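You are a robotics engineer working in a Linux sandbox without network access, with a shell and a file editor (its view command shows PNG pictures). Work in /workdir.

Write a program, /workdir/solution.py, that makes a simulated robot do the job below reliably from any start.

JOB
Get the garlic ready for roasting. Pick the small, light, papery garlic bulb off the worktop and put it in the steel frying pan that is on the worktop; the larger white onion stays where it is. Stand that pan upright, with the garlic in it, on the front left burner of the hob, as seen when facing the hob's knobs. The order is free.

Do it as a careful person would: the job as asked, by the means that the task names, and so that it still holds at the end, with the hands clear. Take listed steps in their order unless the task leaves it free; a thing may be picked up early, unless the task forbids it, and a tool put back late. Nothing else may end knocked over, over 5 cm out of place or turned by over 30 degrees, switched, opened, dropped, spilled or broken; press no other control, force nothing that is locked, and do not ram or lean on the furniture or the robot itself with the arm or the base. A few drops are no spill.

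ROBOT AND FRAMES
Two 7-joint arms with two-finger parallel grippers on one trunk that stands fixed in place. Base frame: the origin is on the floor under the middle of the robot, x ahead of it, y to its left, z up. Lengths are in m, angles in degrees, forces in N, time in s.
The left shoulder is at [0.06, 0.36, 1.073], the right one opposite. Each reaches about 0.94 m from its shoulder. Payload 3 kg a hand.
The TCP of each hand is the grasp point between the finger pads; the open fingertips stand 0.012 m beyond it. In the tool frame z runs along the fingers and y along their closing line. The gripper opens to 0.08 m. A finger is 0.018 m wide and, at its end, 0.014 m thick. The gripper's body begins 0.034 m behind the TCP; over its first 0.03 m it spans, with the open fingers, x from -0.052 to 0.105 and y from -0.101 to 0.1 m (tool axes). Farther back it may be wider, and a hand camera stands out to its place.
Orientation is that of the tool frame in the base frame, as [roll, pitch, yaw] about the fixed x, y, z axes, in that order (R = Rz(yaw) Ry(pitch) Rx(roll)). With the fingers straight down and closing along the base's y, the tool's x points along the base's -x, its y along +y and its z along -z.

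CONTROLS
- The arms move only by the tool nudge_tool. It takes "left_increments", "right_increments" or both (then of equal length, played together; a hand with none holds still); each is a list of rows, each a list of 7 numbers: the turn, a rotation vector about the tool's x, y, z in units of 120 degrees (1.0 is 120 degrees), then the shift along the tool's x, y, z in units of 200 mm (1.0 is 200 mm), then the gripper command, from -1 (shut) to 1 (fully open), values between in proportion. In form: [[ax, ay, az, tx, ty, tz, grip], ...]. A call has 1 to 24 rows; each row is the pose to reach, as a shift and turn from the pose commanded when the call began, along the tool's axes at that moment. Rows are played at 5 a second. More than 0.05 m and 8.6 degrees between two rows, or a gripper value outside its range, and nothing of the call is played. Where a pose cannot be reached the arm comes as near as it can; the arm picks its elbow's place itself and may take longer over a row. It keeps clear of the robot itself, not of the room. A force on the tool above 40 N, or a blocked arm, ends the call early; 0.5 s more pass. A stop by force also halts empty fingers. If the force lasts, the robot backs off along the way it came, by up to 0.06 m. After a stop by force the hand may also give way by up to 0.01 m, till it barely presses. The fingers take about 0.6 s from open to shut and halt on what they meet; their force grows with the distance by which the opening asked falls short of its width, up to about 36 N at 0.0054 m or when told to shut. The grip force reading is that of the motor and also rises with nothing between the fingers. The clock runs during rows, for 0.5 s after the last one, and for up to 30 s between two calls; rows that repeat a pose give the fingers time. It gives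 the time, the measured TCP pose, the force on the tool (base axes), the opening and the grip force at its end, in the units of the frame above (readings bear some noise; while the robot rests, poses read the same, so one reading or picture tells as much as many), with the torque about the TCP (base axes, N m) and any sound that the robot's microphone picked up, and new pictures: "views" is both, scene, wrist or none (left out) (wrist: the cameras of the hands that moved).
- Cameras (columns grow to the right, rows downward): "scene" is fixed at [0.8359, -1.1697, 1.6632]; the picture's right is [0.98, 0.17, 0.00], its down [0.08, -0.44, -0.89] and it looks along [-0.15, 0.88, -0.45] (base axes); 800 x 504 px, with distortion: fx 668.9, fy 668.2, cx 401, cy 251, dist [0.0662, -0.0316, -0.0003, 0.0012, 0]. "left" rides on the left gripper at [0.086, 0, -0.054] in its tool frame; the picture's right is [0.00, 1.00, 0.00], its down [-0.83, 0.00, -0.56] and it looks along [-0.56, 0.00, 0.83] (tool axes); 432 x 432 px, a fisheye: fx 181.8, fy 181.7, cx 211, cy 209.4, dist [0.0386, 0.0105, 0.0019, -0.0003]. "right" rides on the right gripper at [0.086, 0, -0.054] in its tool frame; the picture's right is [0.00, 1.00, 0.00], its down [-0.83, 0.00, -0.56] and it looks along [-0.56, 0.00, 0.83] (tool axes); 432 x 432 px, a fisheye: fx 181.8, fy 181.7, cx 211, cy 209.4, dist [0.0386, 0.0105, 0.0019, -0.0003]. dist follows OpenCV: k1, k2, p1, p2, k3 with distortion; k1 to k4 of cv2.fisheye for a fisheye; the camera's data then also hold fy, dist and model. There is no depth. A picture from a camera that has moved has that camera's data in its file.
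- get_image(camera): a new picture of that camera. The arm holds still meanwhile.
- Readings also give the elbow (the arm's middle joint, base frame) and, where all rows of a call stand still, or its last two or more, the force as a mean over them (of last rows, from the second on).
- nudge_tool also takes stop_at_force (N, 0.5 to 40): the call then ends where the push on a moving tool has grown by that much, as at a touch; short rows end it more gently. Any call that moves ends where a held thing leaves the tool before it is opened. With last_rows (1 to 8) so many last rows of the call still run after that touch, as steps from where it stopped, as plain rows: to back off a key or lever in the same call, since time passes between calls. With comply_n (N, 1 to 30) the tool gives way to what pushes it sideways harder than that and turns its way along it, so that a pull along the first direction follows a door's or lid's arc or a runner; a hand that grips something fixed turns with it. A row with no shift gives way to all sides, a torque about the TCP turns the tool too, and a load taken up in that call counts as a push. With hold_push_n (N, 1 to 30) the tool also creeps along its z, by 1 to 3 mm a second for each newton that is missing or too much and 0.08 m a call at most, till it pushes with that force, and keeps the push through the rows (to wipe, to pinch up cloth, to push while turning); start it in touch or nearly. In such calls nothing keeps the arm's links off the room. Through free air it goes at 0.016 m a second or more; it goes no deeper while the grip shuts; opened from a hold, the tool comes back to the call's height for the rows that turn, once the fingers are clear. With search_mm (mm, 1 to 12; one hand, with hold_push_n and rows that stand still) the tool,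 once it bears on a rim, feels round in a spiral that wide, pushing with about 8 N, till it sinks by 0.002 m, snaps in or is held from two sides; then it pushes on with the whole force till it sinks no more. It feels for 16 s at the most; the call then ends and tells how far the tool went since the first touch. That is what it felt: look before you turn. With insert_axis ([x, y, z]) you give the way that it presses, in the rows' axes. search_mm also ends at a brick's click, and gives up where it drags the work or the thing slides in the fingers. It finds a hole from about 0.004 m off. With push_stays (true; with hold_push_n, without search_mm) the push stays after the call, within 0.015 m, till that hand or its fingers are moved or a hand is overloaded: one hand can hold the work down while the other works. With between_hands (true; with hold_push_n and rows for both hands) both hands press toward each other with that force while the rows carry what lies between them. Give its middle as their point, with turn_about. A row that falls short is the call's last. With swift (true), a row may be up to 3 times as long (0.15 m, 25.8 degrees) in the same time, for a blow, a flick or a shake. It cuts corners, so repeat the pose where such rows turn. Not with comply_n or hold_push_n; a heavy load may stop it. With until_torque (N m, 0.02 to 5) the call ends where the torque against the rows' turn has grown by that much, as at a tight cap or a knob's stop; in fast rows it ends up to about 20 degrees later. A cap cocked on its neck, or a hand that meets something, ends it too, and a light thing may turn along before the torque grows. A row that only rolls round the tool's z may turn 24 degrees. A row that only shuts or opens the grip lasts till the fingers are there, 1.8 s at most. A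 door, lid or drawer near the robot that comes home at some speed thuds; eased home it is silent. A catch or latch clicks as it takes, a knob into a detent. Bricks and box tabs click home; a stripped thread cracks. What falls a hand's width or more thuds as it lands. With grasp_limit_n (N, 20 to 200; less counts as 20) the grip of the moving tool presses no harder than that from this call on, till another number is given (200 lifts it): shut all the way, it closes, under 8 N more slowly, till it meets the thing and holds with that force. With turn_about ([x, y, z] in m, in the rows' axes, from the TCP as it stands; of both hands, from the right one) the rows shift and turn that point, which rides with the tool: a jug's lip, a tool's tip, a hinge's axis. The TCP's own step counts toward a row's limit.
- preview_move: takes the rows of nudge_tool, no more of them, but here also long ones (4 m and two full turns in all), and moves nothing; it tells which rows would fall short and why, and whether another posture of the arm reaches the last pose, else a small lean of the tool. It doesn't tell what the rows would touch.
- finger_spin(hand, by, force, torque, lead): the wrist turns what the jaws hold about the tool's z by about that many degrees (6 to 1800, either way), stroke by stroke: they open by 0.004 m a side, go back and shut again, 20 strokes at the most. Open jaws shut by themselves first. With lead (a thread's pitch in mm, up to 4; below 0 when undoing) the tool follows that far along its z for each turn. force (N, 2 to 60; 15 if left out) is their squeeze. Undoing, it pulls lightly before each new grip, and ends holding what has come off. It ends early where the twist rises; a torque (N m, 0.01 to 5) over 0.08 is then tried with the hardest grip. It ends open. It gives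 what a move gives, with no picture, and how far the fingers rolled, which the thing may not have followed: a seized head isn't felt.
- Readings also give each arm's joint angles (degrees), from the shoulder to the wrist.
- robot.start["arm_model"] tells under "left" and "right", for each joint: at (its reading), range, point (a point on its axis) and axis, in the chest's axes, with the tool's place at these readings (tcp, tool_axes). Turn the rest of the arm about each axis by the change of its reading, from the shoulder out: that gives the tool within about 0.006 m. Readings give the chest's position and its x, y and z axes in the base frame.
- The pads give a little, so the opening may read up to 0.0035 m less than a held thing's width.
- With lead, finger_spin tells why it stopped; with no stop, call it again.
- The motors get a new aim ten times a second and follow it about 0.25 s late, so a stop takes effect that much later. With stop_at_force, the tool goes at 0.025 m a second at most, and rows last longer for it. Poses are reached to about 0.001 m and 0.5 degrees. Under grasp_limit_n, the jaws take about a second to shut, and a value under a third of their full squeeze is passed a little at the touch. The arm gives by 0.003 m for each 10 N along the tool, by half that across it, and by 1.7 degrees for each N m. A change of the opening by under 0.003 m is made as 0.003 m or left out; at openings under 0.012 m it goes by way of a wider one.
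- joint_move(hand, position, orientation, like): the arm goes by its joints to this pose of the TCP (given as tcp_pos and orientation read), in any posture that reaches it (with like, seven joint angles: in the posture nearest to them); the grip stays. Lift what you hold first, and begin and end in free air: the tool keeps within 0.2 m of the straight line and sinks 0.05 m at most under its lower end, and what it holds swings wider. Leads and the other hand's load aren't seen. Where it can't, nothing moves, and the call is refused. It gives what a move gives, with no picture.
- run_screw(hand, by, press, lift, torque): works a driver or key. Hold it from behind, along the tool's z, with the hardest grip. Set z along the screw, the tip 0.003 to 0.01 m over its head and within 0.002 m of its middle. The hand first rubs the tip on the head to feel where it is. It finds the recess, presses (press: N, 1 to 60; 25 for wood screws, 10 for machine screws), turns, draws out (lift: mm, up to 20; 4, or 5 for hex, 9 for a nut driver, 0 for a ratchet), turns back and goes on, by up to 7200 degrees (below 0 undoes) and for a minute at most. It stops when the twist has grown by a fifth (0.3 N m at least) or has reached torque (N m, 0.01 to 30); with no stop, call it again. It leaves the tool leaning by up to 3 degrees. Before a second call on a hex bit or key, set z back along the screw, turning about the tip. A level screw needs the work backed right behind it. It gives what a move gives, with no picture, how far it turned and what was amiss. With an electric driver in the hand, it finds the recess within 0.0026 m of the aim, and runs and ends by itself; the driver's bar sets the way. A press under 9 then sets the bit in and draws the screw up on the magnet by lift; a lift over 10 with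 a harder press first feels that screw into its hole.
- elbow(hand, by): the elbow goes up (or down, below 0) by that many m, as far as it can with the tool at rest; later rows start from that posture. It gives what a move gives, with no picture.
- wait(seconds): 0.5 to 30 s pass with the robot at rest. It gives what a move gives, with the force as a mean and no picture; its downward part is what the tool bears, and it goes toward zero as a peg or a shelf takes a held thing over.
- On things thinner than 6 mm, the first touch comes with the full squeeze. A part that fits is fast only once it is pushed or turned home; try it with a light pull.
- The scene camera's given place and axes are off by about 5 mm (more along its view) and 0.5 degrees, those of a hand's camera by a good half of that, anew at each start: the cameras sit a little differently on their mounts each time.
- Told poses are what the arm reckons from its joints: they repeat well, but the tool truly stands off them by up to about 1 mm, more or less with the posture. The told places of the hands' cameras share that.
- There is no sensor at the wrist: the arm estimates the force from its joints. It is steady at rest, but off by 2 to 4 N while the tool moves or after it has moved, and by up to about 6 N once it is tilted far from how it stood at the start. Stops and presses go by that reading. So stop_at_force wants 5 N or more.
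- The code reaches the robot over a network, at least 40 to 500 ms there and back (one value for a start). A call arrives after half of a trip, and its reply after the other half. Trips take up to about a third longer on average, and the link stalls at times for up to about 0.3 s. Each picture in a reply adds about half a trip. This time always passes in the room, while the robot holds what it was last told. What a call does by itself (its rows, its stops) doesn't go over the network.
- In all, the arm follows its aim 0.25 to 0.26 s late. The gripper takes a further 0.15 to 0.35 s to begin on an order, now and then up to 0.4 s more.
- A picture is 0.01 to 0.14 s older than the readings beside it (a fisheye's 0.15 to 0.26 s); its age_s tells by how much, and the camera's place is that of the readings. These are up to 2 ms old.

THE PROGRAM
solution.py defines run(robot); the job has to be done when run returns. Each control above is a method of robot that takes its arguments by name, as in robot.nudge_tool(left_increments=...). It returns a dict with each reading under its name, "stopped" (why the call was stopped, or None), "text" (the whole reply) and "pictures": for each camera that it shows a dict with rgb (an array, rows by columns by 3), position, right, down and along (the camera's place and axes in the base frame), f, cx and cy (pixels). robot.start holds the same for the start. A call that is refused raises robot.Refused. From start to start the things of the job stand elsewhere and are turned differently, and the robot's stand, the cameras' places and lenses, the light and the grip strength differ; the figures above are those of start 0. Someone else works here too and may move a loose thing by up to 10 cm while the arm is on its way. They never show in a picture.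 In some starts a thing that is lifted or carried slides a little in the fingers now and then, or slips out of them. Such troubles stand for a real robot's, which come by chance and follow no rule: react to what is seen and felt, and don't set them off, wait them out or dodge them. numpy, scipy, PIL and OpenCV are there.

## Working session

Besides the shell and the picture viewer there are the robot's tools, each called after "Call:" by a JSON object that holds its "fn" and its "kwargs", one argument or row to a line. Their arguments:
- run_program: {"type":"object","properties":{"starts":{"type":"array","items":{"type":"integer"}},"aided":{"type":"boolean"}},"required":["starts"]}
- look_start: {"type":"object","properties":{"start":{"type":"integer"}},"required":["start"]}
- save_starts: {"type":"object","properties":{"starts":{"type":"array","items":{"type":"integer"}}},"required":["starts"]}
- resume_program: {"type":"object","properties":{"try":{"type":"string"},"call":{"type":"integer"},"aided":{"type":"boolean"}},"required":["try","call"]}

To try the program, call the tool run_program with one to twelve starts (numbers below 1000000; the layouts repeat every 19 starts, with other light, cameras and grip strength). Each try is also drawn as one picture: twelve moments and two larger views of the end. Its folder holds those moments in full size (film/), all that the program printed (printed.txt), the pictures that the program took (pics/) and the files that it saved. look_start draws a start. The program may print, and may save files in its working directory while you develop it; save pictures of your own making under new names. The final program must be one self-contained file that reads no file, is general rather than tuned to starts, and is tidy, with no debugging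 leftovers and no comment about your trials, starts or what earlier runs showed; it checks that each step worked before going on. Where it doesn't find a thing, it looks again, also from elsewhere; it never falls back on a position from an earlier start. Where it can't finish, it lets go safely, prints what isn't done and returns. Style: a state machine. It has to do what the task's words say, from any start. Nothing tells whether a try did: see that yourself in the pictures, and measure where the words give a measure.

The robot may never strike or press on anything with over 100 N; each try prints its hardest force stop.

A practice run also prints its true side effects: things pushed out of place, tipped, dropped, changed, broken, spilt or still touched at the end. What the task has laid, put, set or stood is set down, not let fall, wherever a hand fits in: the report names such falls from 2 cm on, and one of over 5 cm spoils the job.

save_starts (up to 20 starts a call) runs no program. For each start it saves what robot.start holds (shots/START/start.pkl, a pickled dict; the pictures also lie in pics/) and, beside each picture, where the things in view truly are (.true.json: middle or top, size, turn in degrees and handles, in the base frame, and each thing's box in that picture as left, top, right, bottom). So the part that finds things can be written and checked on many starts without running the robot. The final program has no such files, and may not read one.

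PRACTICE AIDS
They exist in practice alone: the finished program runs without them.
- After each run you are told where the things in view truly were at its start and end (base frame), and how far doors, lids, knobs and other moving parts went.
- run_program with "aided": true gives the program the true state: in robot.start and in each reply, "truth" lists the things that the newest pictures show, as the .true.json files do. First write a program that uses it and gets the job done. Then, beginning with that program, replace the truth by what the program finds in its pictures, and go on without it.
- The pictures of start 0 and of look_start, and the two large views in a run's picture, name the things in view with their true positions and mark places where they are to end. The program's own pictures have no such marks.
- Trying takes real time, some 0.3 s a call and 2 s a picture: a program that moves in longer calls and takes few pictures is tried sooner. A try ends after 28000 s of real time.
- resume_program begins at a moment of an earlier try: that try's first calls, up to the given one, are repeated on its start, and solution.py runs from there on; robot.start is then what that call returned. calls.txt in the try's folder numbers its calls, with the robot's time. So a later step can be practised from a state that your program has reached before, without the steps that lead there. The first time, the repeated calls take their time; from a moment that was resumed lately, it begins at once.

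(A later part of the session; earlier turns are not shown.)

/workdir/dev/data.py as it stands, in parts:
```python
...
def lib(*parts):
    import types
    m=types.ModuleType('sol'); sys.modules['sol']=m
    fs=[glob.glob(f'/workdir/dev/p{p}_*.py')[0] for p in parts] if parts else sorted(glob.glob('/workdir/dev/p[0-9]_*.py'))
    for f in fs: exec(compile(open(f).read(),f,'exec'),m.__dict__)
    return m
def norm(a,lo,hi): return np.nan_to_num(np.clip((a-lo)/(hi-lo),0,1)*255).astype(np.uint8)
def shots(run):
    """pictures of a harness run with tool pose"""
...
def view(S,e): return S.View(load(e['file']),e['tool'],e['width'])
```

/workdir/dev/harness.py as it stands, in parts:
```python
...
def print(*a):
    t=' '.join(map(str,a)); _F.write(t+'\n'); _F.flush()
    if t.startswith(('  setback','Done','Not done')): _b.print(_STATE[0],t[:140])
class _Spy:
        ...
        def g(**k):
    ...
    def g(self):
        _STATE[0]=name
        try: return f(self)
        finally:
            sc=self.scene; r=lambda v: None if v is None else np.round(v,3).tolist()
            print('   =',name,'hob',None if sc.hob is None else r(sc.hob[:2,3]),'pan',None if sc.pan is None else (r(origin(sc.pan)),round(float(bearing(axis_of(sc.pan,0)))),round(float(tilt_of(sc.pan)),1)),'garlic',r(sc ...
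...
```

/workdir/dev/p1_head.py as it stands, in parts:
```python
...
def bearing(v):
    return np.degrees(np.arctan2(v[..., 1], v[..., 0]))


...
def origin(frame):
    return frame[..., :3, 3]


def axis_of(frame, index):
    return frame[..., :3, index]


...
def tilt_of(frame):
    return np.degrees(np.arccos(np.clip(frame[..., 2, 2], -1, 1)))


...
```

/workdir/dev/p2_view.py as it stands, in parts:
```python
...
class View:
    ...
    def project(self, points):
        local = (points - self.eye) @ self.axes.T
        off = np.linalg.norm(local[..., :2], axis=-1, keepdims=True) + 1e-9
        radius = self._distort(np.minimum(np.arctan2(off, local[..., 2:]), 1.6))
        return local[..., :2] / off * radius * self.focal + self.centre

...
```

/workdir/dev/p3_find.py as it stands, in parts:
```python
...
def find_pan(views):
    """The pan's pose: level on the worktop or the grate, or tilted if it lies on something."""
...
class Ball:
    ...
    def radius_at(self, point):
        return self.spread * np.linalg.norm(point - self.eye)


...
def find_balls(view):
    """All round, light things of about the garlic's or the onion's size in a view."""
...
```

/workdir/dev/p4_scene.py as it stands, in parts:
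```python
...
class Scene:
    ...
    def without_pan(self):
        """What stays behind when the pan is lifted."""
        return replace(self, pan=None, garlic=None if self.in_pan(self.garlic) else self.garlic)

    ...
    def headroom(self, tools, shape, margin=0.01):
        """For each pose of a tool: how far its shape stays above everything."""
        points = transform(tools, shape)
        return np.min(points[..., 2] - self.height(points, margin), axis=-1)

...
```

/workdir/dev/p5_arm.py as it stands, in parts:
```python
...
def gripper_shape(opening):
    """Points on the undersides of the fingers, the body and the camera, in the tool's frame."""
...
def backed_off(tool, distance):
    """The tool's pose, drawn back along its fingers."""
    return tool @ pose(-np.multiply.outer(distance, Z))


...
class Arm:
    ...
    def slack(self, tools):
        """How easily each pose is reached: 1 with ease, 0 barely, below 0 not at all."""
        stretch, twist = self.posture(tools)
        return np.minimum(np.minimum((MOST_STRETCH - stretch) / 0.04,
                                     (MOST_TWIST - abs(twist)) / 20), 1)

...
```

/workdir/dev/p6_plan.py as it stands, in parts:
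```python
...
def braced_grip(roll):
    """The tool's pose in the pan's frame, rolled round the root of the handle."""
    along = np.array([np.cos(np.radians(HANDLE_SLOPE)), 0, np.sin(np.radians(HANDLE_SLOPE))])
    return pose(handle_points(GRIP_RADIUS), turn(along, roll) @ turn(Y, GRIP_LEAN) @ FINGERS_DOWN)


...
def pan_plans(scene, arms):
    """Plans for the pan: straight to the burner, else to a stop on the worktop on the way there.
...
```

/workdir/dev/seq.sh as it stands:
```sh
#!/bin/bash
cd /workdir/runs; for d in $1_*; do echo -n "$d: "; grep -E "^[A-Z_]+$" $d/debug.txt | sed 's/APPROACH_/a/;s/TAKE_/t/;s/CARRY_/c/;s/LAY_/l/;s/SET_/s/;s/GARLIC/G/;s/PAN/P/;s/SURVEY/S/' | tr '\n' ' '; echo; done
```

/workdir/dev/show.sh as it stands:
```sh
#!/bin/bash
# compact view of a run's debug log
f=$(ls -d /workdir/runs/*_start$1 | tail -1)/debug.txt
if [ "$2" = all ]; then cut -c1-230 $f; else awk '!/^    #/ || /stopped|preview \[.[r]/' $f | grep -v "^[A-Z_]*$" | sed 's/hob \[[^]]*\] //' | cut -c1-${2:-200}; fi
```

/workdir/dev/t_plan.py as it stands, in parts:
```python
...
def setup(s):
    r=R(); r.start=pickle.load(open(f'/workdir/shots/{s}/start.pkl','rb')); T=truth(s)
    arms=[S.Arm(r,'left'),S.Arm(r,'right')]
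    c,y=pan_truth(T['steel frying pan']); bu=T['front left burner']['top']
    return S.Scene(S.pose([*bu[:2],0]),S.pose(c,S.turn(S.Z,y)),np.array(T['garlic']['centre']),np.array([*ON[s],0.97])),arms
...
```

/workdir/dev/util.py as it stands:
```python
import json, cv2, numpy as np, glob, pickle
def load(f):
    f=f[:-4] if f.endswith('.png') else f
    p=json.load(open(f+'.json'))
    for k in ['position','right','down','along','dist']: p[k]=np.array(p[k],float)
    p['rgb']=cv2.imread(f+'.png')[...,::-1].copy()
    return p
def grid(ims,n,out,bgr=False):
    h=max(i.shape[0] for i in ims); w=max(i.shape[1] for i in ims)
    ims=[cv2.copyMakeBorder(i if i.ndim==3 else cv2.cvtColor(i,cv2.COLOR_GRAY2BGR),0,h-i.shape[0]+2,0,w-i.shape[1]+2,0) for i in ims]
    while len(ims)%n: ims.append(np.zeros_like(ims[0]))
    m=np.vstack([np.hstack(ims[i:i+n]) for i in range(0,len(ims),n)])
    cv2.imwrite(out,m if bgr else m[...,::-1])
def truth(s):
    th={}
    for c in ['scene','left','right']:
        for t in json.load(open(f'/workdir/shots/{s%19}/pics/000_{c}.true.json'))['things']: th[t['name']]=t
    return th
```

Call:
{"fn": "run_program", "kwargs": {
  "starts": [3,1,2,6,5,16,18],
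  "aided": true
}}

```text
start 3: the program ran to its end; ended at 122 s after 59 calls; force stops 0; side effects: fruit on the floor; steel pan was dropped, not set down; steel frying pan was let fall 9 cm into its place; picture: runs/012_start3/film.png
truly, at the start (base frame, m): garlic middle [0.717, 0.313, 0.959], turned -126.0 degrees; steel frying pan middle [0.654, -0.02, 0.996], turned 180.0 degrees; front left burner top [0.775, -0.26, 0.99], turned 180.0 degrees; front left burner knob middle [0.63, -0.31, 0.96], turned to 0.0 degrees (shut 0.0, open 160.0); back left burner knob middle [0.63, -0.395, 0.96], turned to 0.0 degrees (shut 0.0, open 160.0); middle burner knob middle [0.63, -0.48, 0.96], turned to 0.0 degrees (shut 0.0, open 160.0); front right burner knob middle [0.63, -0.565, 0.96], turned to 0.0 degrees (shut 0.0, open 160.0); left hob grate middle [0.867, -0.263, 0.97], turned -90.0 degrees
truly, at the end (base frame, m): garlic middle [0.443, 0.084, 0.019], turned 118.0 degrees; steel frying pan middle [0.619, -0.073, 0.986], turned 146.0 degrees; front left burner top [0.775, -0.261, 0.99], turned -180.0 degrees; back left burner knob middle [0.63, -0.395, 0.96], turned to 0.0 degrees (shut 0.0, open 160.0); middle burner knob middle [0.63, -0.48, 0.96], turned to 0.0 degrees (shut 0.0, open 160.0); front left burner knob middle [0.63, -0.31, 0.96], turned to 0.0 degrees (shut 0.0, open 160.0); front right burner knob middle [0.63, -0.565, 0.96], turned to 0.0 degrees (shut 0.0, open 160.0); onion middle [0.74, 0.43, 0.97], turned 180.0 degrees; back right burner knob middle [0.63, -0.65, 0.96], turned to 0.0 degrees (shut 0.0, open 160.0)
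truly, parts that move: front left burner knob turns from 0 (shut) to 160 (open) degrees: 0 at the start, 0 to 0 on the way, 0 at the end; back left burner knob turns from 0 (shut) to 160 (open) degrees: 0 at the start, 0 to 0 on the way, 0 at the end; middle burner knob turns from 0 (shut) to 160 (open) degrees: 0 at the start, 0 to 0 on the way, 0 at the end; front right burner knob turns from 0 (shut) to 160 (open) degrees: 0 at the start, 0 to 0 on the way, 0 at the end; back right burner knob turns from 0 (shut) to 160 (open) degrees: 0 at the start, 0 to 0 on the way, 0 at the end; blender rotor turns from 0 (shut) to 360 (open) degrees: -0 at the start, -0 to -0 on the way, -0 at the end
FAULT drop ('pan', 0.15) at 0.149
carry_pan   setback: injected: the held thing left the tool
finish Not done: the garlic is not seen in the pan.
finish Not done: the pan is not seen standing on the front left burner.

start 1: the program ran to its end; ended at 175 s after 87 calls; force stops 0; side effects: none; picture: runs/012_start1/film.png
truly, at the start (base frame, m): garlic middle [0.772, 0.377, 0.959], turned -107.0 degrees; steel frying pan middle [0.709, 0.162, 0.996], turned 175.0 degrees; front left burner top [0.825, -0.31, 0.99], turned 180.0 degrees
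truly, at the end (base frame, m): garlic middle [0.768, -0.286, 1.017], turned 35.0 degrees; steel frying pan middle [0.745, -0.309, 1.045], turned 180.0 degrees; front left burner top [0.825, -0.31, 0.99], turned 180.0 degrees; back left burner knob middle [0.68, -0.445, 0.96], turned to 0.0 degrees (shut 0.0, open 160.0); front left burner knob middle [0.68, -0.36, 0.96], turned to 0.0 degrees (shut 0.0, open 160.0); middle burner knob middle [0.68, -0.53, 0.96], turned to 0.0 degrees (shut 0.0, open 160.0); front right burner knob middle [0.68, -0.615, 0.96], turned to 0.0 degrees (shut 0.0, open 160.0)
truly, parts that move: front left burner knob turns from 0 (shut) to 160 (open) degrees: 0 at the start, 0 to 0 on the way, 0 at the end; back left burner knob turns from 0 (shut) to 160 (open) degrees: 0 at the start, 0 to 0 on the way, 0 at the end; middle burner knob turns from 0 (shut) to 160 (open) degrees: 0 at the start, 0 to 0 on the way, 0 at the end; front right burner knob turns from 0 (shut) to 160 (open) degrees: 0 at the start, 0 to 0 on the way, 0 at the end; oven temperature knob turns from 0 (shut) to 210 (open) degrees: 0 at the start, 0 to 0 on the way, 0 at the end; back right burner knob turns from 0 (shut) to 160 (open) degrees: 0 at the start, 0 to 0 on the way, 0 at the end; oven timer knob turns from 0 (shut) to 240 (open) degrees: 0 at the start, 0 to 0 on the way, 0 at the end
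FAULT drop ('pan', 0.125) at 0.114
carry_pan   setback: injected: the held thing left the tool
finish Not done: the garlic is not seen in the pan.

start 2: the program ran to its end; ended at 107 s after 51 calls; force stops 0; side effects: steel pan was dropped, not set down; steel frying pan was let fall 7 cm into its place; picture: runs/012_start2/film.png
truly, at the start (base frame, m): garlic middle [0.757, 0.297, 0.959], turned 91.0 degrees; steel frying pan middle [0.716, 0.047, 0.996], turned 129.0 degrees; front left burner top [0.825, -0.31, 0.99], turned 180.0 degrees; front left burner knob middle [0.68, -0.36, 0.96], turned to 0.0 degrees (shut 0.0, open 160.0); back left burner knob middle [0.68, -0.445, 0.96], turned to 0.0 degrees (shut 0.0, open 160.0)
truly, at the end (base frame, m): garlic middle [0.724, 0.185, 0.96], turned 118.0 degrees; steel frying pan middle [0.702, -0.109, 0.988], turned 127.0 degrees; front left burner top [0.825, -0.31, 0.99], turned 180.0 degrees; back left burner knob middle [0.68, -0.445, 0.96], turned to 0.0 degrees (shut 0.0, open 160.0); front left burner knob middle [0.68, -0.36, 0.96], turned to 0.0 degrees (shut 0.0, open 160.0); middle burner knob middle [0.68, -0.53, 0.96], turned to 0.0 degrees (shut 0.0, open 160.0); front right burner knob middle [0.68, -0.615, 0.96], turned to 0.0 degrees (shut 0.0, open 160.0)
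truly, parts that move: front left burner knob turns from 0 (shut) to 160 (open) degrees: 0 at the start, 0 to 0 on the way, 0 at the end; back left burner knob turns from 0 (shut) to 160 (open) degrees: 0 at the start, 0 to 0 on the way, 0 at the end; middle burner knob turns from 0 (shut) to 160 (open) degrees: 0 at the start, 0 to 0 on the way, 0 at the end; front right burner knob turns from 0 (shut) to 160 (open) degrees: 0 at the start, 0 to 0 on the way, 0 at the end; blender rotor turns from 0 (shut) to 360 (open) degrees: -0 at the start, -0 to -0 on the way, -0 at the end; oven temperature knob turns from 0 (shut) to 210 (open) degrees: 0 at the start, 0 to 0 on the way, 0 at the end
FAULT drop ('pan', 0.1) at 0.094
carry_pan   setback: injected: the held thing left the tool
finish Not done: the garlic is not seen in the pan.
finish Not done: the pan is not seen standing on the front left burner.

start 6: the program ran to its end; ended at 169 s after 84 calls; force stops 0; side effects: none; picture: runs/012_start6/film.png
truly, at the start (base frame, m): garlic middle [0.713, 0.3, 0.959], turned 19.0 degrees; steel frying pan middle [0.7, 0.068, 0.996], turned -94.0 degrees; front left burner top [0.775, -0.31, 0.99], turned -180.0 degrees; front left burner knob middle [0.63, -0.36, 0.96], turned to 0.0 degrees (shut 0.0, open 160.0); onion middle [0.74, 0.537, 0.97], turned -180.0 degrees
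truly, at the end (base frame, m): garlic middle [0.741, -0.257, 1.017], turned 49.0 degrees; steel frying pan middle [0.776, -0.384, 1.045], turned -89.0 degrees; front left burner top [0.775, -0.31, 0.99], turned -180.0 degrees; back left burner knob middle [0.63, -0.445, 0.96], turned to 0.0 degrees (shut 0.0, open 160.0); front left burner knob middle [0.63, -0.36, 0.96], turned to 0.0 degrees (shut 0.0, open 160.0); middle burner knob middle [0.63, -0.53, 0.96], turned to 0.0 degrees (shut 0.0, open 160.0); front right burner knob middle [0.63, -0.615, 0.96], turned to 0.0 degrees (shut 0.0, open 160.0); onion middle [0.74, 0.537, 0.97], turned -180.0 degrees; back right burner knob middle [0.63, -0.7, 0.96], turned to 0.0 degrees (shut 0.0, open 160.0)
truly, parts that move: front left burner knob turns from 0 (shut) to 160 (open) degrees: 0 at the start, 0 to 0 on the way, 0 at the end; back left burner knob turns from 0 (shut) to 160 (open) degrees: 0 at the start, 0 to 0 on the way, 0 at the end; middle burner knob turns from 0 (shut) to 160 (open) degrees: 0 at the start, 0 to 0 on the way, 0 at the end; front right burner knob turns from 0 (shut) to 160 (open) degrees: 0 at the start, 0 to 0 on the way, 0 at the end; back right burner knob turns from 0 (shut) to 160 (open) degrees: 0 at the start, 0 to 0 on the way, 0 at the end; blender rotor turns from 0 (shut) to 360 (open) degrees: -0 at the start, -0 to -0 on the way, -0 at the end
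FAULT drop ('pan', 0.13) at 0.127
carry_pan   setback: injected: the held thing left the tool
finish Done: the pan stands on the front left burner with the garlic in it.

start 5: the program ran to its end; ended at 188 s after 97 calls; force stops 0; side effects: none; picture: runs/012_start5/film.png
truly, at the start (base frame, m): garlic middle [0.739, 0.481, 0.959], turned 112.0 degrees; steel frying pan middle [0.734, 0.16, 0.996], turned 134.0 degrees; front left burner top [0.825, -0.26, 0.99], turned -180.0 degrees
truly, at the end (base frame, m): garlic middle [0.774, -0.269, 1.017], turned 92.0 degrees; steel frying pan middle [0.756, -0.259, 1.045], turned -180.0 degrees; front left burner top [0.825, -0.26, 0.99], turned -180.0 degrees; back left burner knob middle [0.68, -0.395, 0.96], turned to 0.0 degrees (shut 0.0, open 160.0); middle burner knob middle [0.68, -0.48, 0.96], turned to 0.0 degrees (shut 0.0, open 160.0); front left burner knob middle [0.68, -0.31, 0.96], turned to 0.0 degrees (shut 0.0, open 160.0); front right burner knob middle [0.68, -0.565, 0.96], turned to 0.0 degrees (shut 0.0, open 160.0); back right burner knob middle [0.68, -0.65, 0.96], turned to 0.0 degrees (shut 0.0, open 160.0)
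truly, parts that move: front left burner knob turns from 0 (shut) to 160 (open) degrees: 0 at the start, 0 to 0 on the way, 0 at the end; back left burner knob turns from 0 (shut) to 160 (open) degrees: 0 at the start, 0 to 0 on the way, 0 at the end; middle burner knob turns from 0 (shut) to 160 (open) degrees: 0 at the start, 0 to 0 on the way, 0 at the end; front right burner knob turns from 0 (shut) to 160 (open) degrees: 0 at the start, 0 to 0 on the way, 0 at the end; back right burner knob turns from 0 (shut) to 160 (open) degrees: 0 at the start, 0 to 0 on the way, 0 at the end; oven temperature knob turns from 0 (shut) to 210 (open) degrees: 0 at the start, 0 to 0 on the way, 0 at the end; oven timer knob turns from 0 (shut) to 240 (open) degrees: 0 at the start, 0 to 0 on the way, 0 at the end
FAULT drop ('pan', 0.07) at 0.068
carry_pan   setback: injected: the held thing left the tool
finish Not done: the garlic is not seen in the pan.

start 16: the program ran to its end; ended at 190 s after 94 calls; force stops 0; side effects: none; picture: runs/012_start16/film.png
truly, at the start (base frame, m): garlic middle [0.746, 0.425, 0.959], turned -83.0 degrees; steel frying pan middle [0.704, 0.102, 0.996], turned 180.0 degrees; front left burner top [0.825, -0.31, 0.99], turned 180.0 degrees; front left burner knob middle [0.68, -0.36, 0.96], turned to 0.0 degrees (shut 0.0, open 160.0)
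truly, at the end (base frame, m): garlic middle [0.813, -0.316, 1.016], turned -157.0 degrees; steel frying pan middle [0.744, -0.306, 1.045], turned -180.0 degrees; front left burner top [0.825, -0.31, 0.99], turned 180.0 degrees; back left burner knob middle [0.68, -0.445, 0.96], turned to 0.0 degrees (shut 0.0, open 160.0); front left burner knob middle [0.68, -0.36, 0.96], turned to 0.0 degrees (shut 0.0, open 160.0); middle burner knob middle [0.68, -0.53, 0.96], turned to 0.0 degrees (shut 0.0, open 160.0); front right burner knob middle [0.68, -0.615, 0.96], turned to 0.0 degrees (shut 0.0, open 160.0)
truly, parts that move: front left burner knob turns from 0 (shut) to 160 (open) degrees: 0 at the start, 0 to 0 on the way, 0 at the end; back left burner knob turns from 0 (shut) to 160 (open) degrees: 0 at the start, 0 to 0 on the way, 0 at the end; middle burner knob turns from 0 (shut) to 160 (open) degrees: 0 at the start, 0 to 0 on the way, 0 at the end; front right burner knob turns from 0 (shut) to 160 (open) degrees: 0 at the start, 0 to 0 on the way, 0 at the end; blender rotor turns from 0 (shut) to 360 (open) degrees: -0 at the start, -0 to -0 on the way, -0 at the end; oven temperature knob turns from 0 (shut) to 210 (open) degrees: 0 at the start, 0 to 0 on the way, 0 at the end; oven timer knob turns from 0 (shut) to 240 (open) degrees: 0 at the start, 0 to 0 on the way, 0 at the end; back right burner knob turns from 0 (shut) to 160 (open) degrees: 0 at the start, 0 to 0 on the way, 0 at the end
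FAULT drop ('garlic', 0.13) at 0.123
carry_garlic   setback: injected: the held thing left the tool
carry_garlic   setback: the pan is not where it was
finish Done: the pan stands on the front left burner with the garlic in it.

start 18: the program ran to its end; ended at 96 s after 48 calls; force stops 0; side effects: garlic was let fall 3 cm into its place; picture: runs/012_start18/film.png
truly, at the start (base frame, m): garlic middle [0.731, 0.216, 0.959], turned 1.0 degrees; steel frying pan middle [0.704, 0.012, 0.996], turned 180.0 degrees; front left burner top [0.825, -0.26, 0.99], turned -180.0 degrees; front left burner knob middle [0.68, -0.31, 0.96], turned to 0.0 degrees (shut 0.0, open 160.0); back left burner knob middle [0.68, -0.395, 0.96], turned to 0.0 degrees (shut 0.0, open 160.0); middle burner knob middle [0.68, -0.48, 0.96], turned to 0.0 degrees (shut 0.0, open 160.0)
truly, at the end (base frame, m): garlic middle [0.83, -0.265, 1.016], turned 115.0 degrees; steel frying pan middle [0.756, -0.261, 1.045], turned -179.0 degrees; front left burner top [0.825, -0.26, 0.99], turned 180.0 degrees; back left burner knob middle [0.68, -0.395, 0.96], turned to 0.0 degrees (shut 0.0, open 160.0); middle burner knob middle [0.68, -0.48, 0.96], turned to 0.0 degrees (shut 0.0, open 160.0); front left burner knob middle [0.68, -0.31, 0.96], turned to 0.0 degrees (shut 0.0, open 160.0); front right burner knob middle [0.68, -0.565, 0.96], turned to 0.0 degrees (shut 0.0, open 160.0); back right burner knob middle [0.68, -0.65, 0.96], turned to 0.0 degrees (shut 0.0, open 160.0); onion middle [0.79, 0.462, 0.97], turned -180.0 degrees
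truly, parts that move: front left burner knob turns from 0 (shut) to 160 (open) degrees: 0 at the start, 0 to 0 on the way, 0 at the end; back left burner knob turns from 0 (shut) to 160 (open) degrees: 0 at the start, 0 to 0 on the way, 0 at the end; middle burner knob turns from 0 (shut) to 160 (open) degrees: 0 at the start, 0 to 0 on the way, 0 at the end; front right burner knob turns from 0 (shut) to 160 (open) degrees: 0 at the start, 0 to 0 on the way, 0 at the end; back right burner knob turns from 0 (shut) to 160 (open) degrees: 0 at the start, 0 to 0 on the way, 0 at the end; oven temperature knob turns from 0 (shut) to 210 (open) degrees: 0 at the start, 0 to 0 on the way, 0 at the end; oven timer knob turns from 0 (shut) to 240 (open) degrees: 0 at the start, 0 to 0 on the way, 0 at the end
FAULT drop ('garlic', 0.1) at 0.084
carry_garlic   setback: injected: the held thing left the tool
finish Done: the pan stands on the front left burner with the garlic in it.
```

```bash
cd /workdir/dev; ./seq.sh 012; for s in 3 2 1; do echo "=== $s"; ./show.sh $s 150 | grep -v EXTRA | sed 's/ onion.*//' | awk '/take_pan/{c++} c>=1' | head -22; done
```

```text
012_start1: S aG tG cG lG S aP tP cP cP cP PUT_BACK LET_GO S aP tP cP cP sP S FINISH 
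012_start16: S aG tG cG PUT_BACK LET_GO S aG tG cG PUT_BACK LET_GO S aG tG cG lG S aP tP cP cP cP sP S FINISH 
012_start18: S aG tG cG PUT_BACK LET_GO S aP tP cP cP sP S FINISH 
012_start2: S aG tG cG lG S aP tP cP cP cP PUT_BACK LET_GO S FINISH 
012_start3: S aG tG cG lG S aP tP cP PUT_BACK LET_GO S FINISH 
012_start5: S aG tG cG lG S aP tP cP cP cP PUT_BACK LET_GO S aP tP cP sP S FINISH 
012_start6: S aG tG cG lG S aP tP cP cP cP PUT_BACK LET_GO S aP tP cP cP cP sP S FINISH 
=== 3
   = take_pan pan ([0.73, -0.02, 0.94], 180, 0.0) garlic None
      TRUE garlic [0.747, -0.114, 1.044, 163.0, 2]
      TRUE ng pan [0.671, -0.11, 1.074, 180.0, 1]
      TRUE garlic [0.43, 0.089, 0.208, 132.0, 33]
      TRUE ng pan [0.619, -0.073, 0.986, 146.0, 32]
      TRUE garlic [0.443, 0.084, 0.019, 118.0, 0]
   = carry_pan pan ([0.729, -0.02, 0.963], 179, 0.9) garlic None
  setback: injected: the held thing left the tool
   = put_back pan ([0.729, -0.02, 0.963], 179, 0.9) garlic None
   = let_go pan ([0.729, -0.02, 0.963], 179, 0.9) garlic None
   = survey pan ([0.691, -0.132, 0.977], 145, 33.7) garlic None
Not done: the garlic is not seen in the pan.
Not done: the pan is not seen standing on the front left burner.
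   = finish pan ([0.691, -0.132, 0.977], 145, 33.7) garlic None
=== 2
   = take_pan pan ([0.763, -0.01, 0.94], 130, 0.0) garlic None
      TRUE garlic [0.788, -0.093, 1.027, 78.0, 38]
      TRUE ng pan [0.72, -0.05, 1.057, 145.0, 3]
   = carry_pan pan ([0.762, -0.009, 0.962], 129, 1.9) garlic None
      TRUE garlic [0.796, -0.192, 1.044, 91.0, 4]
      TRUE ng pan [0.731, -0.17, 1.074, 162.0, 1]
   = carry_pan pan ([0.779, -0.092, 0.999], 145, 2.9) garlic None
      TRUE garlic [0.796, -0.193, 1.043, 91.0, 1]
      TRUE garlic [0.8, -0.214, 1.046, 95.0, 1]
      TRUE ng pan [0.734, -0.196, 1.076, 166.0, 1]
      TRUE garlic [0.73, 0.216, 0.962, 128.0, 126]
      TRUE ng pan [0.702, -0.109, 0.988, 127.0, 31]
      TRUE garlic [0.724, 0.185, 0.96, 118.0, 144]
   = carry_pan pan ([0.8, -0.193, 1.016], 161, 1.6) garlic None
  setback: injected: the held thing left the tool
   = put_back pan ([0.8, -0.193, 1.016], 161, 1.6) garlic None
   = let_go pan ([0.8, -0.193, 1.016], 161, 1.6) garlic None
   = survey pan ([0.751, -0.19, 0.973], 126, 31.2) garlic [0.72, 0.19, 0.959]
Not done: the garlic is not seen in the pan.
Not done: the pan is not seen standing on the front left burner.
   = finish pan ([0.751, -0.19, 0.973], 126, 31.2) garlic [0.72, 0.19, 0.959]
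=== 1
   = take_pan pan ([0.785, 0.157, 0.94], 174, 0.0) garlic None
      TRUE garlic [0.797, 0.009, 0.997, -121.0, 1]
      TRUE ng pan [0.72, 0.018, 1.028, 177.0, 1]
   = carry_pan pan ([0.781, 0.158, 0.96], 173, 4.2) garlic None
      TRUE garlic [0.81, -0.136, 1.045, -118.0, 2]
      TRUE ng pan [0.731, -0.13, 1.075, 179.0, 2]
   = carry_pan pan ([0.793, 0.013, 0.969], 176, 2.7) garlic None
      TRUE garlic [0.815, -0.196, 1.046, -118.0, 2]
      TRUE ng pan [0.736, -0.191, 1.075, 180.0, 2]
      TRUE garlic [0.724, -0.13, 0.97, -15.0, 167]
      TRUE ng pan [0.699, -0.111, 0.988, 128.0, 31]
   = carry_pan pan ([0.807, -0.134, 1.018], 178, 0.9) garlic None
  setback: injected: the held thing left the tool
   = put_back pan ([0.807, -0.134, 1.018], 178, 0.9) garlic None
   = let_go pan ([0.807, -0.134, 1.018], 178, 0.9) garlic None
   = survey pan ([0.743, -0.193, 0.977], 127, 31.4) garlic [0.729, -0.145, 0.959]
   = approach_pan pan ([0.748, -0.194, 0.977], 127, 31.4) garlic [0.734, -0.146, 0.959]
      TRUE garlic [0.725, -0.129, 0.97, -14.0, 168]
      TRUE garlic [0.725, -0.129, 0.993, -14.0, 168]
      TRUE ng pan [0.7, -0.11, 1.012, 128.0, 31]
   = take_pan pan ([0.748, -0.194, 0.977], 127, 31.4) garlic None
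      TRUE garlic [0.745, -0.196, 1.047, -7.0, 147]
```

View /workdir/runs/012_start2/film.png

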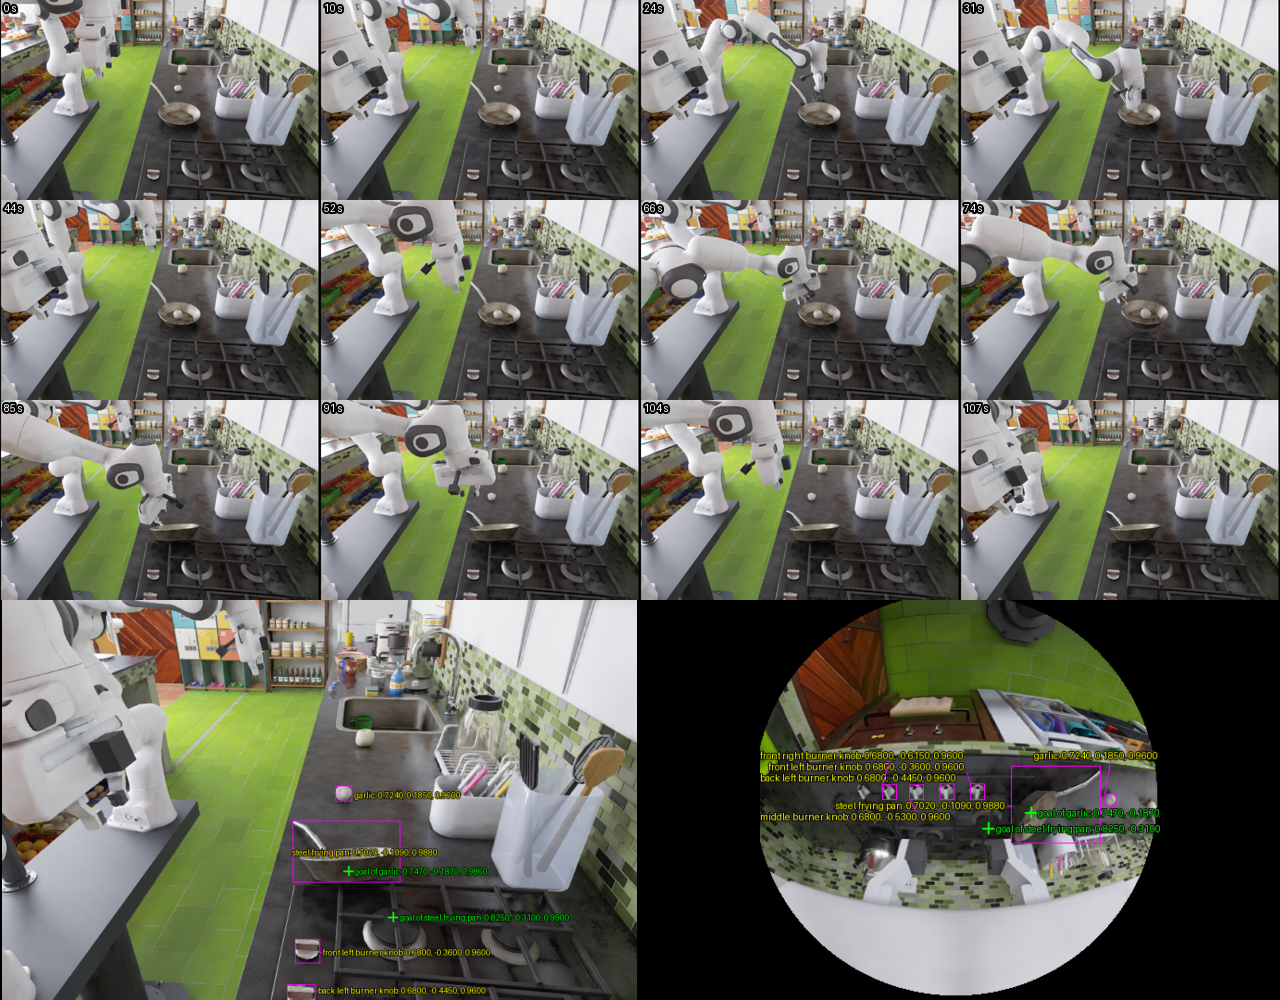

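```bash
cd /workdir/dev; ./show.sh 16 150 | grep -v EXTRA | sed 's/ onion.*//' | head -32; python3 - <<'EOF'
from data import *
S=lib()
ims=[]
for run,sel in (('012_start1',slice(-8,-5)),('012_start5',slice(-8,-5))):
    for e in shots(run)[sel]:
        p=load(e['file']); v=view(S,e); g=e['T'].get('garlic')
        if not g: print('no truth'); continue
        c=np.array(g['centre']); px=v.project(c).astype(int)
        bs=[b for b in S.find_balls(v) if np.linalg.norm(np.cross(b.ray,c-b.eye))<0.02]
        print(run,e['hand'],c,g['tilt'],[(round(b.quality,2),round(float(b.radius_at(c)),4),round(float(b.pinkness),3)) for b in bs])
        im=np.pad(p['rgb'],((60,60),(60,60),(0,0)))[px[1]:px[1]+120,px[0]:px[0]+120]
        ims.append(cv2.resize(im,None,fx=2.5,fy=2.5,interpolation=cv2.INTER_CUBIC))
grid(ims,3,'/tmp/w.jpg')
EOF
```

```text
      TRUE garlic [0.746, 0.425, 0.959, -83.0, 0]
      TRUE ng pan [0.704, 0.102, 0.996, 180.0, 0]
   = survey pan ([0.776, 0.1, 0.94], 180, 0.0) garlic [0.743, 0.422, 0.959]
   = approach_garlic pan ([0.776, 0.1, 0.94], 180, 0.0) garlic [0.744, 0.422, 0.959]
      TRUE garlic [0.747, 0.423, 0.959, -85.0, 0]
   = take_garlic pan ([0.776, 0.1, 0.94], 180, 0.0) garlic None
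      TRUE garlic [0.762, 0.268, 0.997, -111.0, 2]
      TRUE garlic [0.767, 0.222, 1.015, -118.0, 3]
      TRUE garlic [0.756, 0.228, 0.96, -119.0, 36]
   = carry_garlic pan ([0.776, 0.1, 0.94], 180, 0.0) garlic None
  setback: injected: the held thing left the tool
   = put_back pan ([0.776, 0.1, 0.94], 180, 0.0) garlic None
   = let_go pan ([0.776, 0.1, 0.94], 180, 0.0) garlic None
   = survey pan ([0.776, 0.101, 0.94], 180, 0.0) garlic [0.753, 0.226, 0.959]
      TRUE ng pan [0.749, 0.027, 0.996, -177.0, 0]
   = approach_garlic pan ([0.776, 0.101, 0.94], 180, 0.0) garlic [0.753, 0.227, 0.959]
      TRUE garlic [0.754, 0.227, 0.96, -117.0, 36]
   = take_garlic pan ([0.776, 0.101, 0.94], 180, 0.0) garlic None
      TRUE garlic [0.777, 0.099, 1.009, -97.0, 39]
   = carry_garlic pan ([0.776, 0.101, 0.94], 180, 0.0) garlic None
  setback: the pan is not where it was
      TRUE garlic [0.753, 0.227, 1.022, -117.0, 36]
   = put_back pan ([0.776, 0.101, 0.94], 180, 0.0) garlic None
      TRUE garlic [0.753, 0.227, 0.994, -117.0, 36]
      TRUE garlic [0.753, 0.227, 0.965, -117.0, 36]
    #40 l 22 t 81.4 [0.7532, 0.2276, 0.9621] [-179.8, -0.1, 94.3] F [1.0, 1.8, -0.4] M [-0.09, 0.14, 0.04] w 0.0424 q7 -71.1 stopped in row 12 (left h
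      TRUE garlic [0.753, 0.227, 0.96, -117.0, 36]
   = let_go pan ([0.776, 0.101, 0.94], 180, 0.0) garlic None
   = survey pan ([0.819, 0.03, 0.94], -178, 0.0) garlic [0.75, 0.226, 0.959]
   = approach_garlic pan ([0.819, 0.03, 0.94], -178, 0.0) garlic [0.751, 0.225, 0.959]
   = take_garlic pan ([0.819, 0.03, 0.94], -178, 0.0) garlic None
      TRUE garlic [0.81, 0.033, 1.009, -159.0, 45]
012_start1 left [ 0.768 -0.286  1.017] 144 [(np.float64(0.62), 0.0139, 0.037)]
012_start1 right [ 0.768 -0.286  1.017] 144 [(np.float64(0.72), 0.0156, 0.017)]
012_start1 left [ 0.768 -0.286  1.017] 144 []Traceback (most recent call last):
  File "<stdin>", line 12, in <module>
cv2.error: OpenCV(4.12.0) /io/opencv/modules/imgproc/src/resize.cpp:4208: error: (-215:Assertion failed) !ssize.empty() in function 'resize'
```

View /tmp/w.jpg

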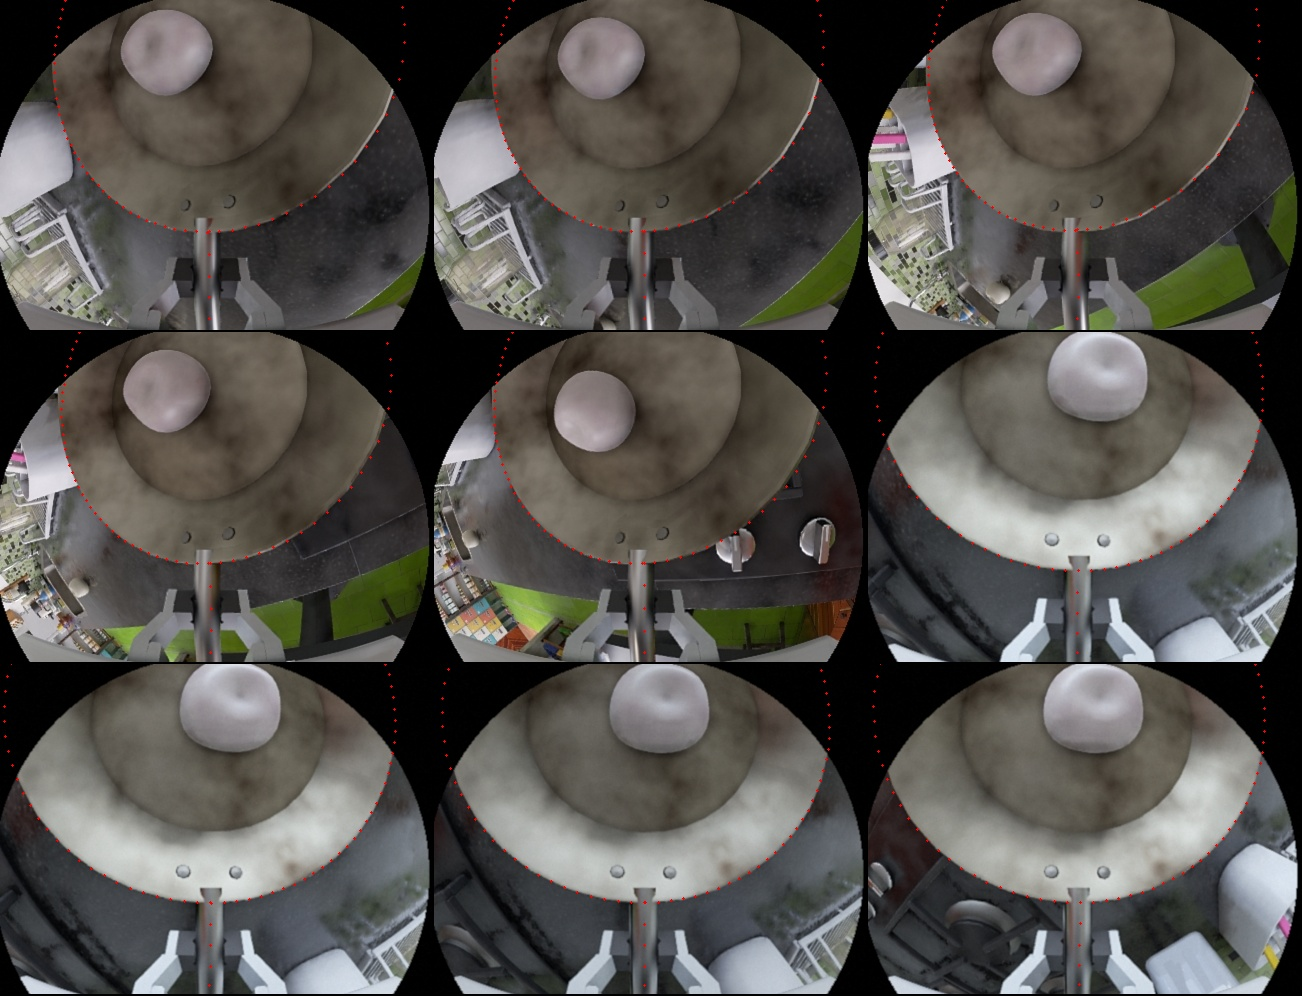

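```bash
cd /workdir/dev; ./show.sh 16 all | grep -v EXTRA | sed 's/ onion.*//' | awk '/let_go/{c++} c>=1' | head -22 | cut -c1-170; python3 - <<'EOF'
from data import *
S=lib()
ims=[]
for run,sel in (('012_start1',slice(-8,-4)),('012_start5',slice(-8,-4))):
    for e in shots(run)[sel]:
        p=load(e['file']); v=view(S,e); g=e['T'].get('garlic')
        if not g: print('no truth'); continue
        c=np.array(g['centre']); px=v.project(c).astype(int).clip(0,431)
        bs=[b for b in S.find_balls(v) if np.linalg.norm(np.cross(b.ray,c-b.eye))<0.02]
        print(run,e['hand'],c,g['tilt'],[(round(b.quality,2),round(float(b.radius_at(c)),4),round(float(b.pinkness),3)) for b in bs])
        im=np.pad(p['rgb'],((60,60),(60,60),(0,0)))[px[1]:px[1]+120,px[0]:px[0]+120]
        ims.append(cv2.resize(im,None,fx=2.5,fy=2.5,interpolation=cv2.INTER_CUBIC))
grid(ims,4,'/tmp/w.jpg')
EOF
```

```text
   = let_go hob [0.821, -0.305] pan ([0.776, 0.1, 0.94], 180, 0.0) garlic None
SURVEY
    #20 l 8 t 37.5 [0.6194, 0.2183, 1.2198] [179.6, 12.0, 179.9] F [0.9, 1.0, -0.4] M [0.07, 0.16, -0.13] w 0.04 q7 15.8 
    #21 r 11 t 40.3 [0.6199, -0.2193, 1.2188] [-179.8, 11.7, -179.9] F [-0.8, -1.5, 1.3] M [0.08, -0.18, -0.03] w 0.08 q7 15.8 
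    #22 image left
    #23 image right
    #24 r 11 t 45.3 [0.45, -0.4211, 1.2491] [179.9, 12.0, -179.9] F [-1.4, 0.9, -0.7] M [0.02, 0.13, 0.05] w 0.08 q7 -2.5 
    #25 preview []
   = survey hob [0.821, -0.305] pan ([0.776, 0.101, 0.94], 180, 0.0) garlic [0.753, 0.226, 0.959]
APPROACH_GARLIC
    #26 l 3 t 47.0 [0.6199, 0.2187, 1.2196] [179.6, 11.9, -179.6] F [0.8, 1.4, 0.4] M [0.0, 0.21, -0.21] w 0.08 q7 16.3 
    #27 l 18 t 51.2 [0.7535, 0.2244, 1.0827] [179.7, 0.1, 93.6] F [-0.2, 0.6, -0.1] M [0.06, 0.08, -0.03] w 0.08 q7 -72.6 
      TRUE ng pan [0.749, 0.027, 0.996, -177.0, 0]
    #28 image left
   = approach_garlic hob [0.821, -0.305] pan ([0.776, 0.101, 0.94], 180, 0.0) garlic [0.753, 0.227, 0.959]
TAKE_GARLIC
    #29 l 6 t 55.3 [0.7528, 0.2273, 1.0065] [179.7, 0.1, 94.2] F [1.0, 1.5, -0.3] M [-0.1, 0.25, 0.07] w 0.08 q7 -71.8 
    #30 image left
    #31 l 4 t 58.1 [0.7533, 0.2272, 0.962] [-179.8, -0.2, 94.2] F [0.4, 1.4, -1.0] M [-0.03, 0.13, 0.05] w 0.08 q7 -71.4 
    #32 l 3 t 60.9 [0.7535, 0.2279, 0.9622] [-179.7, 0.0, 94.2] F [0.2, 2.4, -1.3] M [-0.11, 0.08, 0.05] w 0.0424 q7 -71.5 
      TRUE garlic [0.754, 0.227, 0.96, -117.0, 36]
   = take_garlic hob [0.821, -0.305] pan ([0.776, 0.101, 0.94], 180, 0.0) garlic None
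012_start1 left [ 0.768 -0.286  1.017] 144 [(np.float64(0.62), 0.0139, 0.037)]
012_start1 right [ 0.768 -0.286  1.017] 144 [(np.float64(0.72), 0.0156, 0.017)]
012_start1 left [ 0.768 -0.286  1.017] 144 []
012_start1 right [ 0.768 -0.286  1.017] 144 [(np.float64(0.75), 0.0146, 0.032)]
012_start5 left [ 0.774 -0.269  1.017] 144 []
012_start5 right [ 0.774 -0.269  1.017] 144 [(np.float64(0.75), 0.0166, 0.03)]
012_start5 left [ 0.774 -0.269  1.017] 144 []
012_start5 right [ 0.774 -0.269  1.017] 144 [(np.float64(0.75), 0.0161, 0.03)]
```

View /tmp/w.jpg

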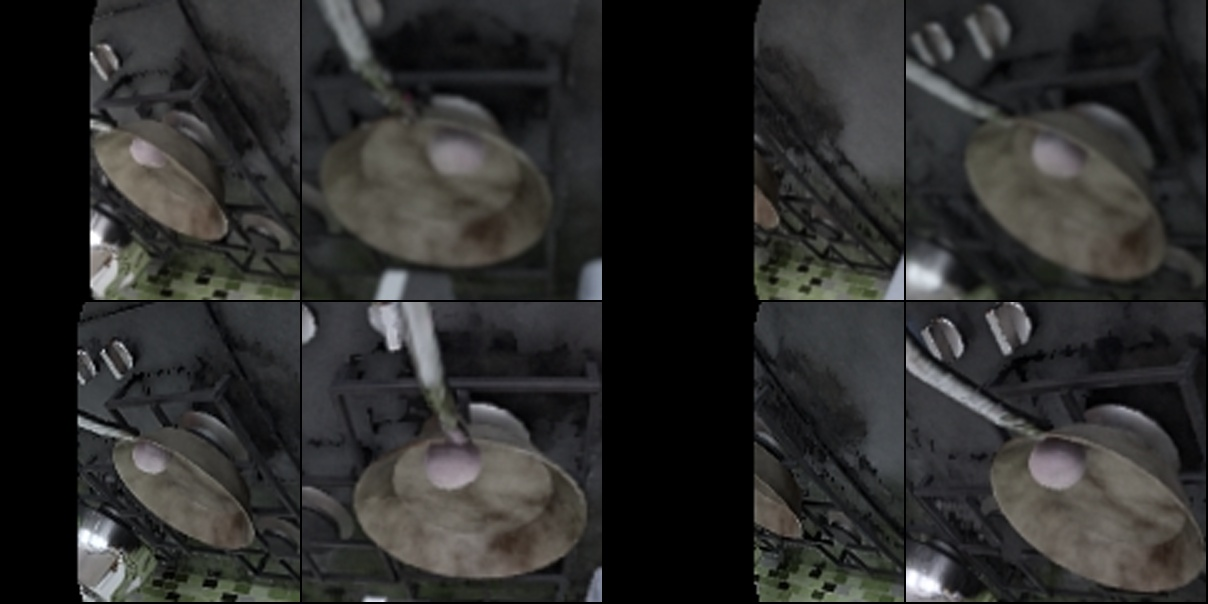

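```bash
cd /workdir/dev; cat > t_tilt.py <<'EOF'
from t_plan import *
for run in ('012_start2','012_start3','012_start1','012_start5','012_start6'):
    sh=shots(run); s=int(run.split('start')[1]); sc,arms=setup(s); sc.garlic=None
    k=max(i for i,e in enumerate(sh) if e['state']=='carry_pan' and i+1<len(sh) and sh[i+1]['state']=='survey')
    sv=[]
    for e in sh[k+1:]:
        if e['state']!='survey': break
        sv.append(e)
    t=sv[0]['T'].get('steel frying pan'); print(run,t and (t['centre'],t['yaw'],t['tilt']))
    for i in range(0,len(sv),2):
        pan=S.find_pan([view(S,e) for e in sv[i:i+2]])
        if pan is None: print('  none'); continue
        sc.pan=pan; out=f'  {np.round(S.origin(pan),3)} {S.bearing(S.axis_of(pan,0)):.0f} tilt {S.tilt_of(pan):.0f} toward {S.bearing(S.axis_of(pan,2)):.0f} plans {len(list(S.islice(S.pan_plans(sc,arms),3)))}'
        print(out)
        if i==0:
          for roll in (-30,-15,0,15,30):
            g=pan@S.braced_grip(roll); way=S.backed_off(g,np.array([0,.015,.04,.1]))
            print('     roll',roll,'z %.3f'%g[2,3],'head %.4f'%sc.without_pan().headroom(way,S.gripper_shape(.04),.006).min(),[round(float(a.slack(way).min()),2) for a in arms])
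EOF
python3 t_tilt.py
```

```text
012_start2 ([0.702, -0.109, 0.988], 127.0, 31)
  [ 0.751 -0.19   0.973] 126 tilt 31 toward 106 plans 0
     roll -30 z 0.960 head -0.0083 [-0.4, 1.0]
     roll -15 z 0.960 head 0.0010 [-0.41, 1.0]
     roll 0 z 0.960 head -0.0005 [-0.34, 1.0]
     roll 15 z 0.960 head -0.0133 [-0.19, -0.1]
     roll 30 z 0.960 head -0.0361 [0.02, -1.5]
012_start3 ([0.619, -0.073, 0.986], 146.0, 32)
  [ 0.691 -0.131  0.977] 146 tilt 32 toward 131 plans 0
     roll -30 z 0.960 head -0.0125 [1.0, 1.0]
     roll -15 z 0.960 head 0.0002 [1.0, 1.0]
     roll 0 z 0.960 head 0.0009 [1.0, 1.0]
     roll 15 z 0.960 head -0.0107 [1.0, 1.0]
     roll 30 z 0.960 head -0.0340 [0.92, 1.0]
  [ 0.691 -0.132  0.978] 147 tilt 33 toward 128 plans 0
  [ 0.692 -0.135  0.978] 138 tilt 21 toward 145 plans 3
  [ 0.691 -0.132  0.977] 145 tilt 34 toward 131 plans 0
012_start1 ([0.699, -0.111, 0.988], 128.0, 31)
  [ 0.743 -0.193  0.977] 127 tilt 31 toward 105 plans 3
     roll -30 z 0.963 head -0.0028 [-0.31, 1.0]
     roll -15 z 0.963 head 0.0055 [-0.33, 1.0]
     roll 0 z 0.963 head 0.0028 [-0.26, 1.0]
     roll 15 z 0.963 head -0.0111 [-0.11, 0.06]
     roll 30 z 0.963 head -0.0337 [0.09, -1.32]
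012_start5 ([0.741, -0.178, 1.037], 170.0, 7)
  [ 0.827 -0.194  0.991] 169 tilt 8 toward 160 plans 3
     roll -30 z 1.028 head 0.0266 [-1.34, 1.0]
     roll -15 z 1.028 head 0.0328 [-0.83, 1.0]
     roll 0 z 1.028 head 0.0284 [-0.13, 1.0]
     roll 15 z 1.028 head 0.0239 [0.51, 1.0]
     roll 30 z 1.028 head 0.0256 [1.0, 1.0]
  [ 0.829 -0.196  0.993] 172 tilt 8 toward 152 plans 3
  [ 0.826 -0.192  0.992] 169 tilt 7 toward 168 plans 3
  [ 0.827 -0.193  0.993] 171 tilt 9 toward 164 plans 3
012_start6 ([0.702, 0.079, 0.996], -91.0, 0)
  [0.699 0.155 0.94 ] -90 tilt 0 toward 0 plans 3
     roll -30 z 0.994 head 0.0291 [-2.22, -1.68]
     roll -15 z 0.994 head 0.0347 [-0.77, -0.75]
     roll 0 z 0.994 head 0.0415 [0.67, -0.3]
     roll 15 z 0.994 head 0.0347 [1.0, 0.12]
     roll 30 z 0.994 head 0.0291 [1.0, 0.52]
```

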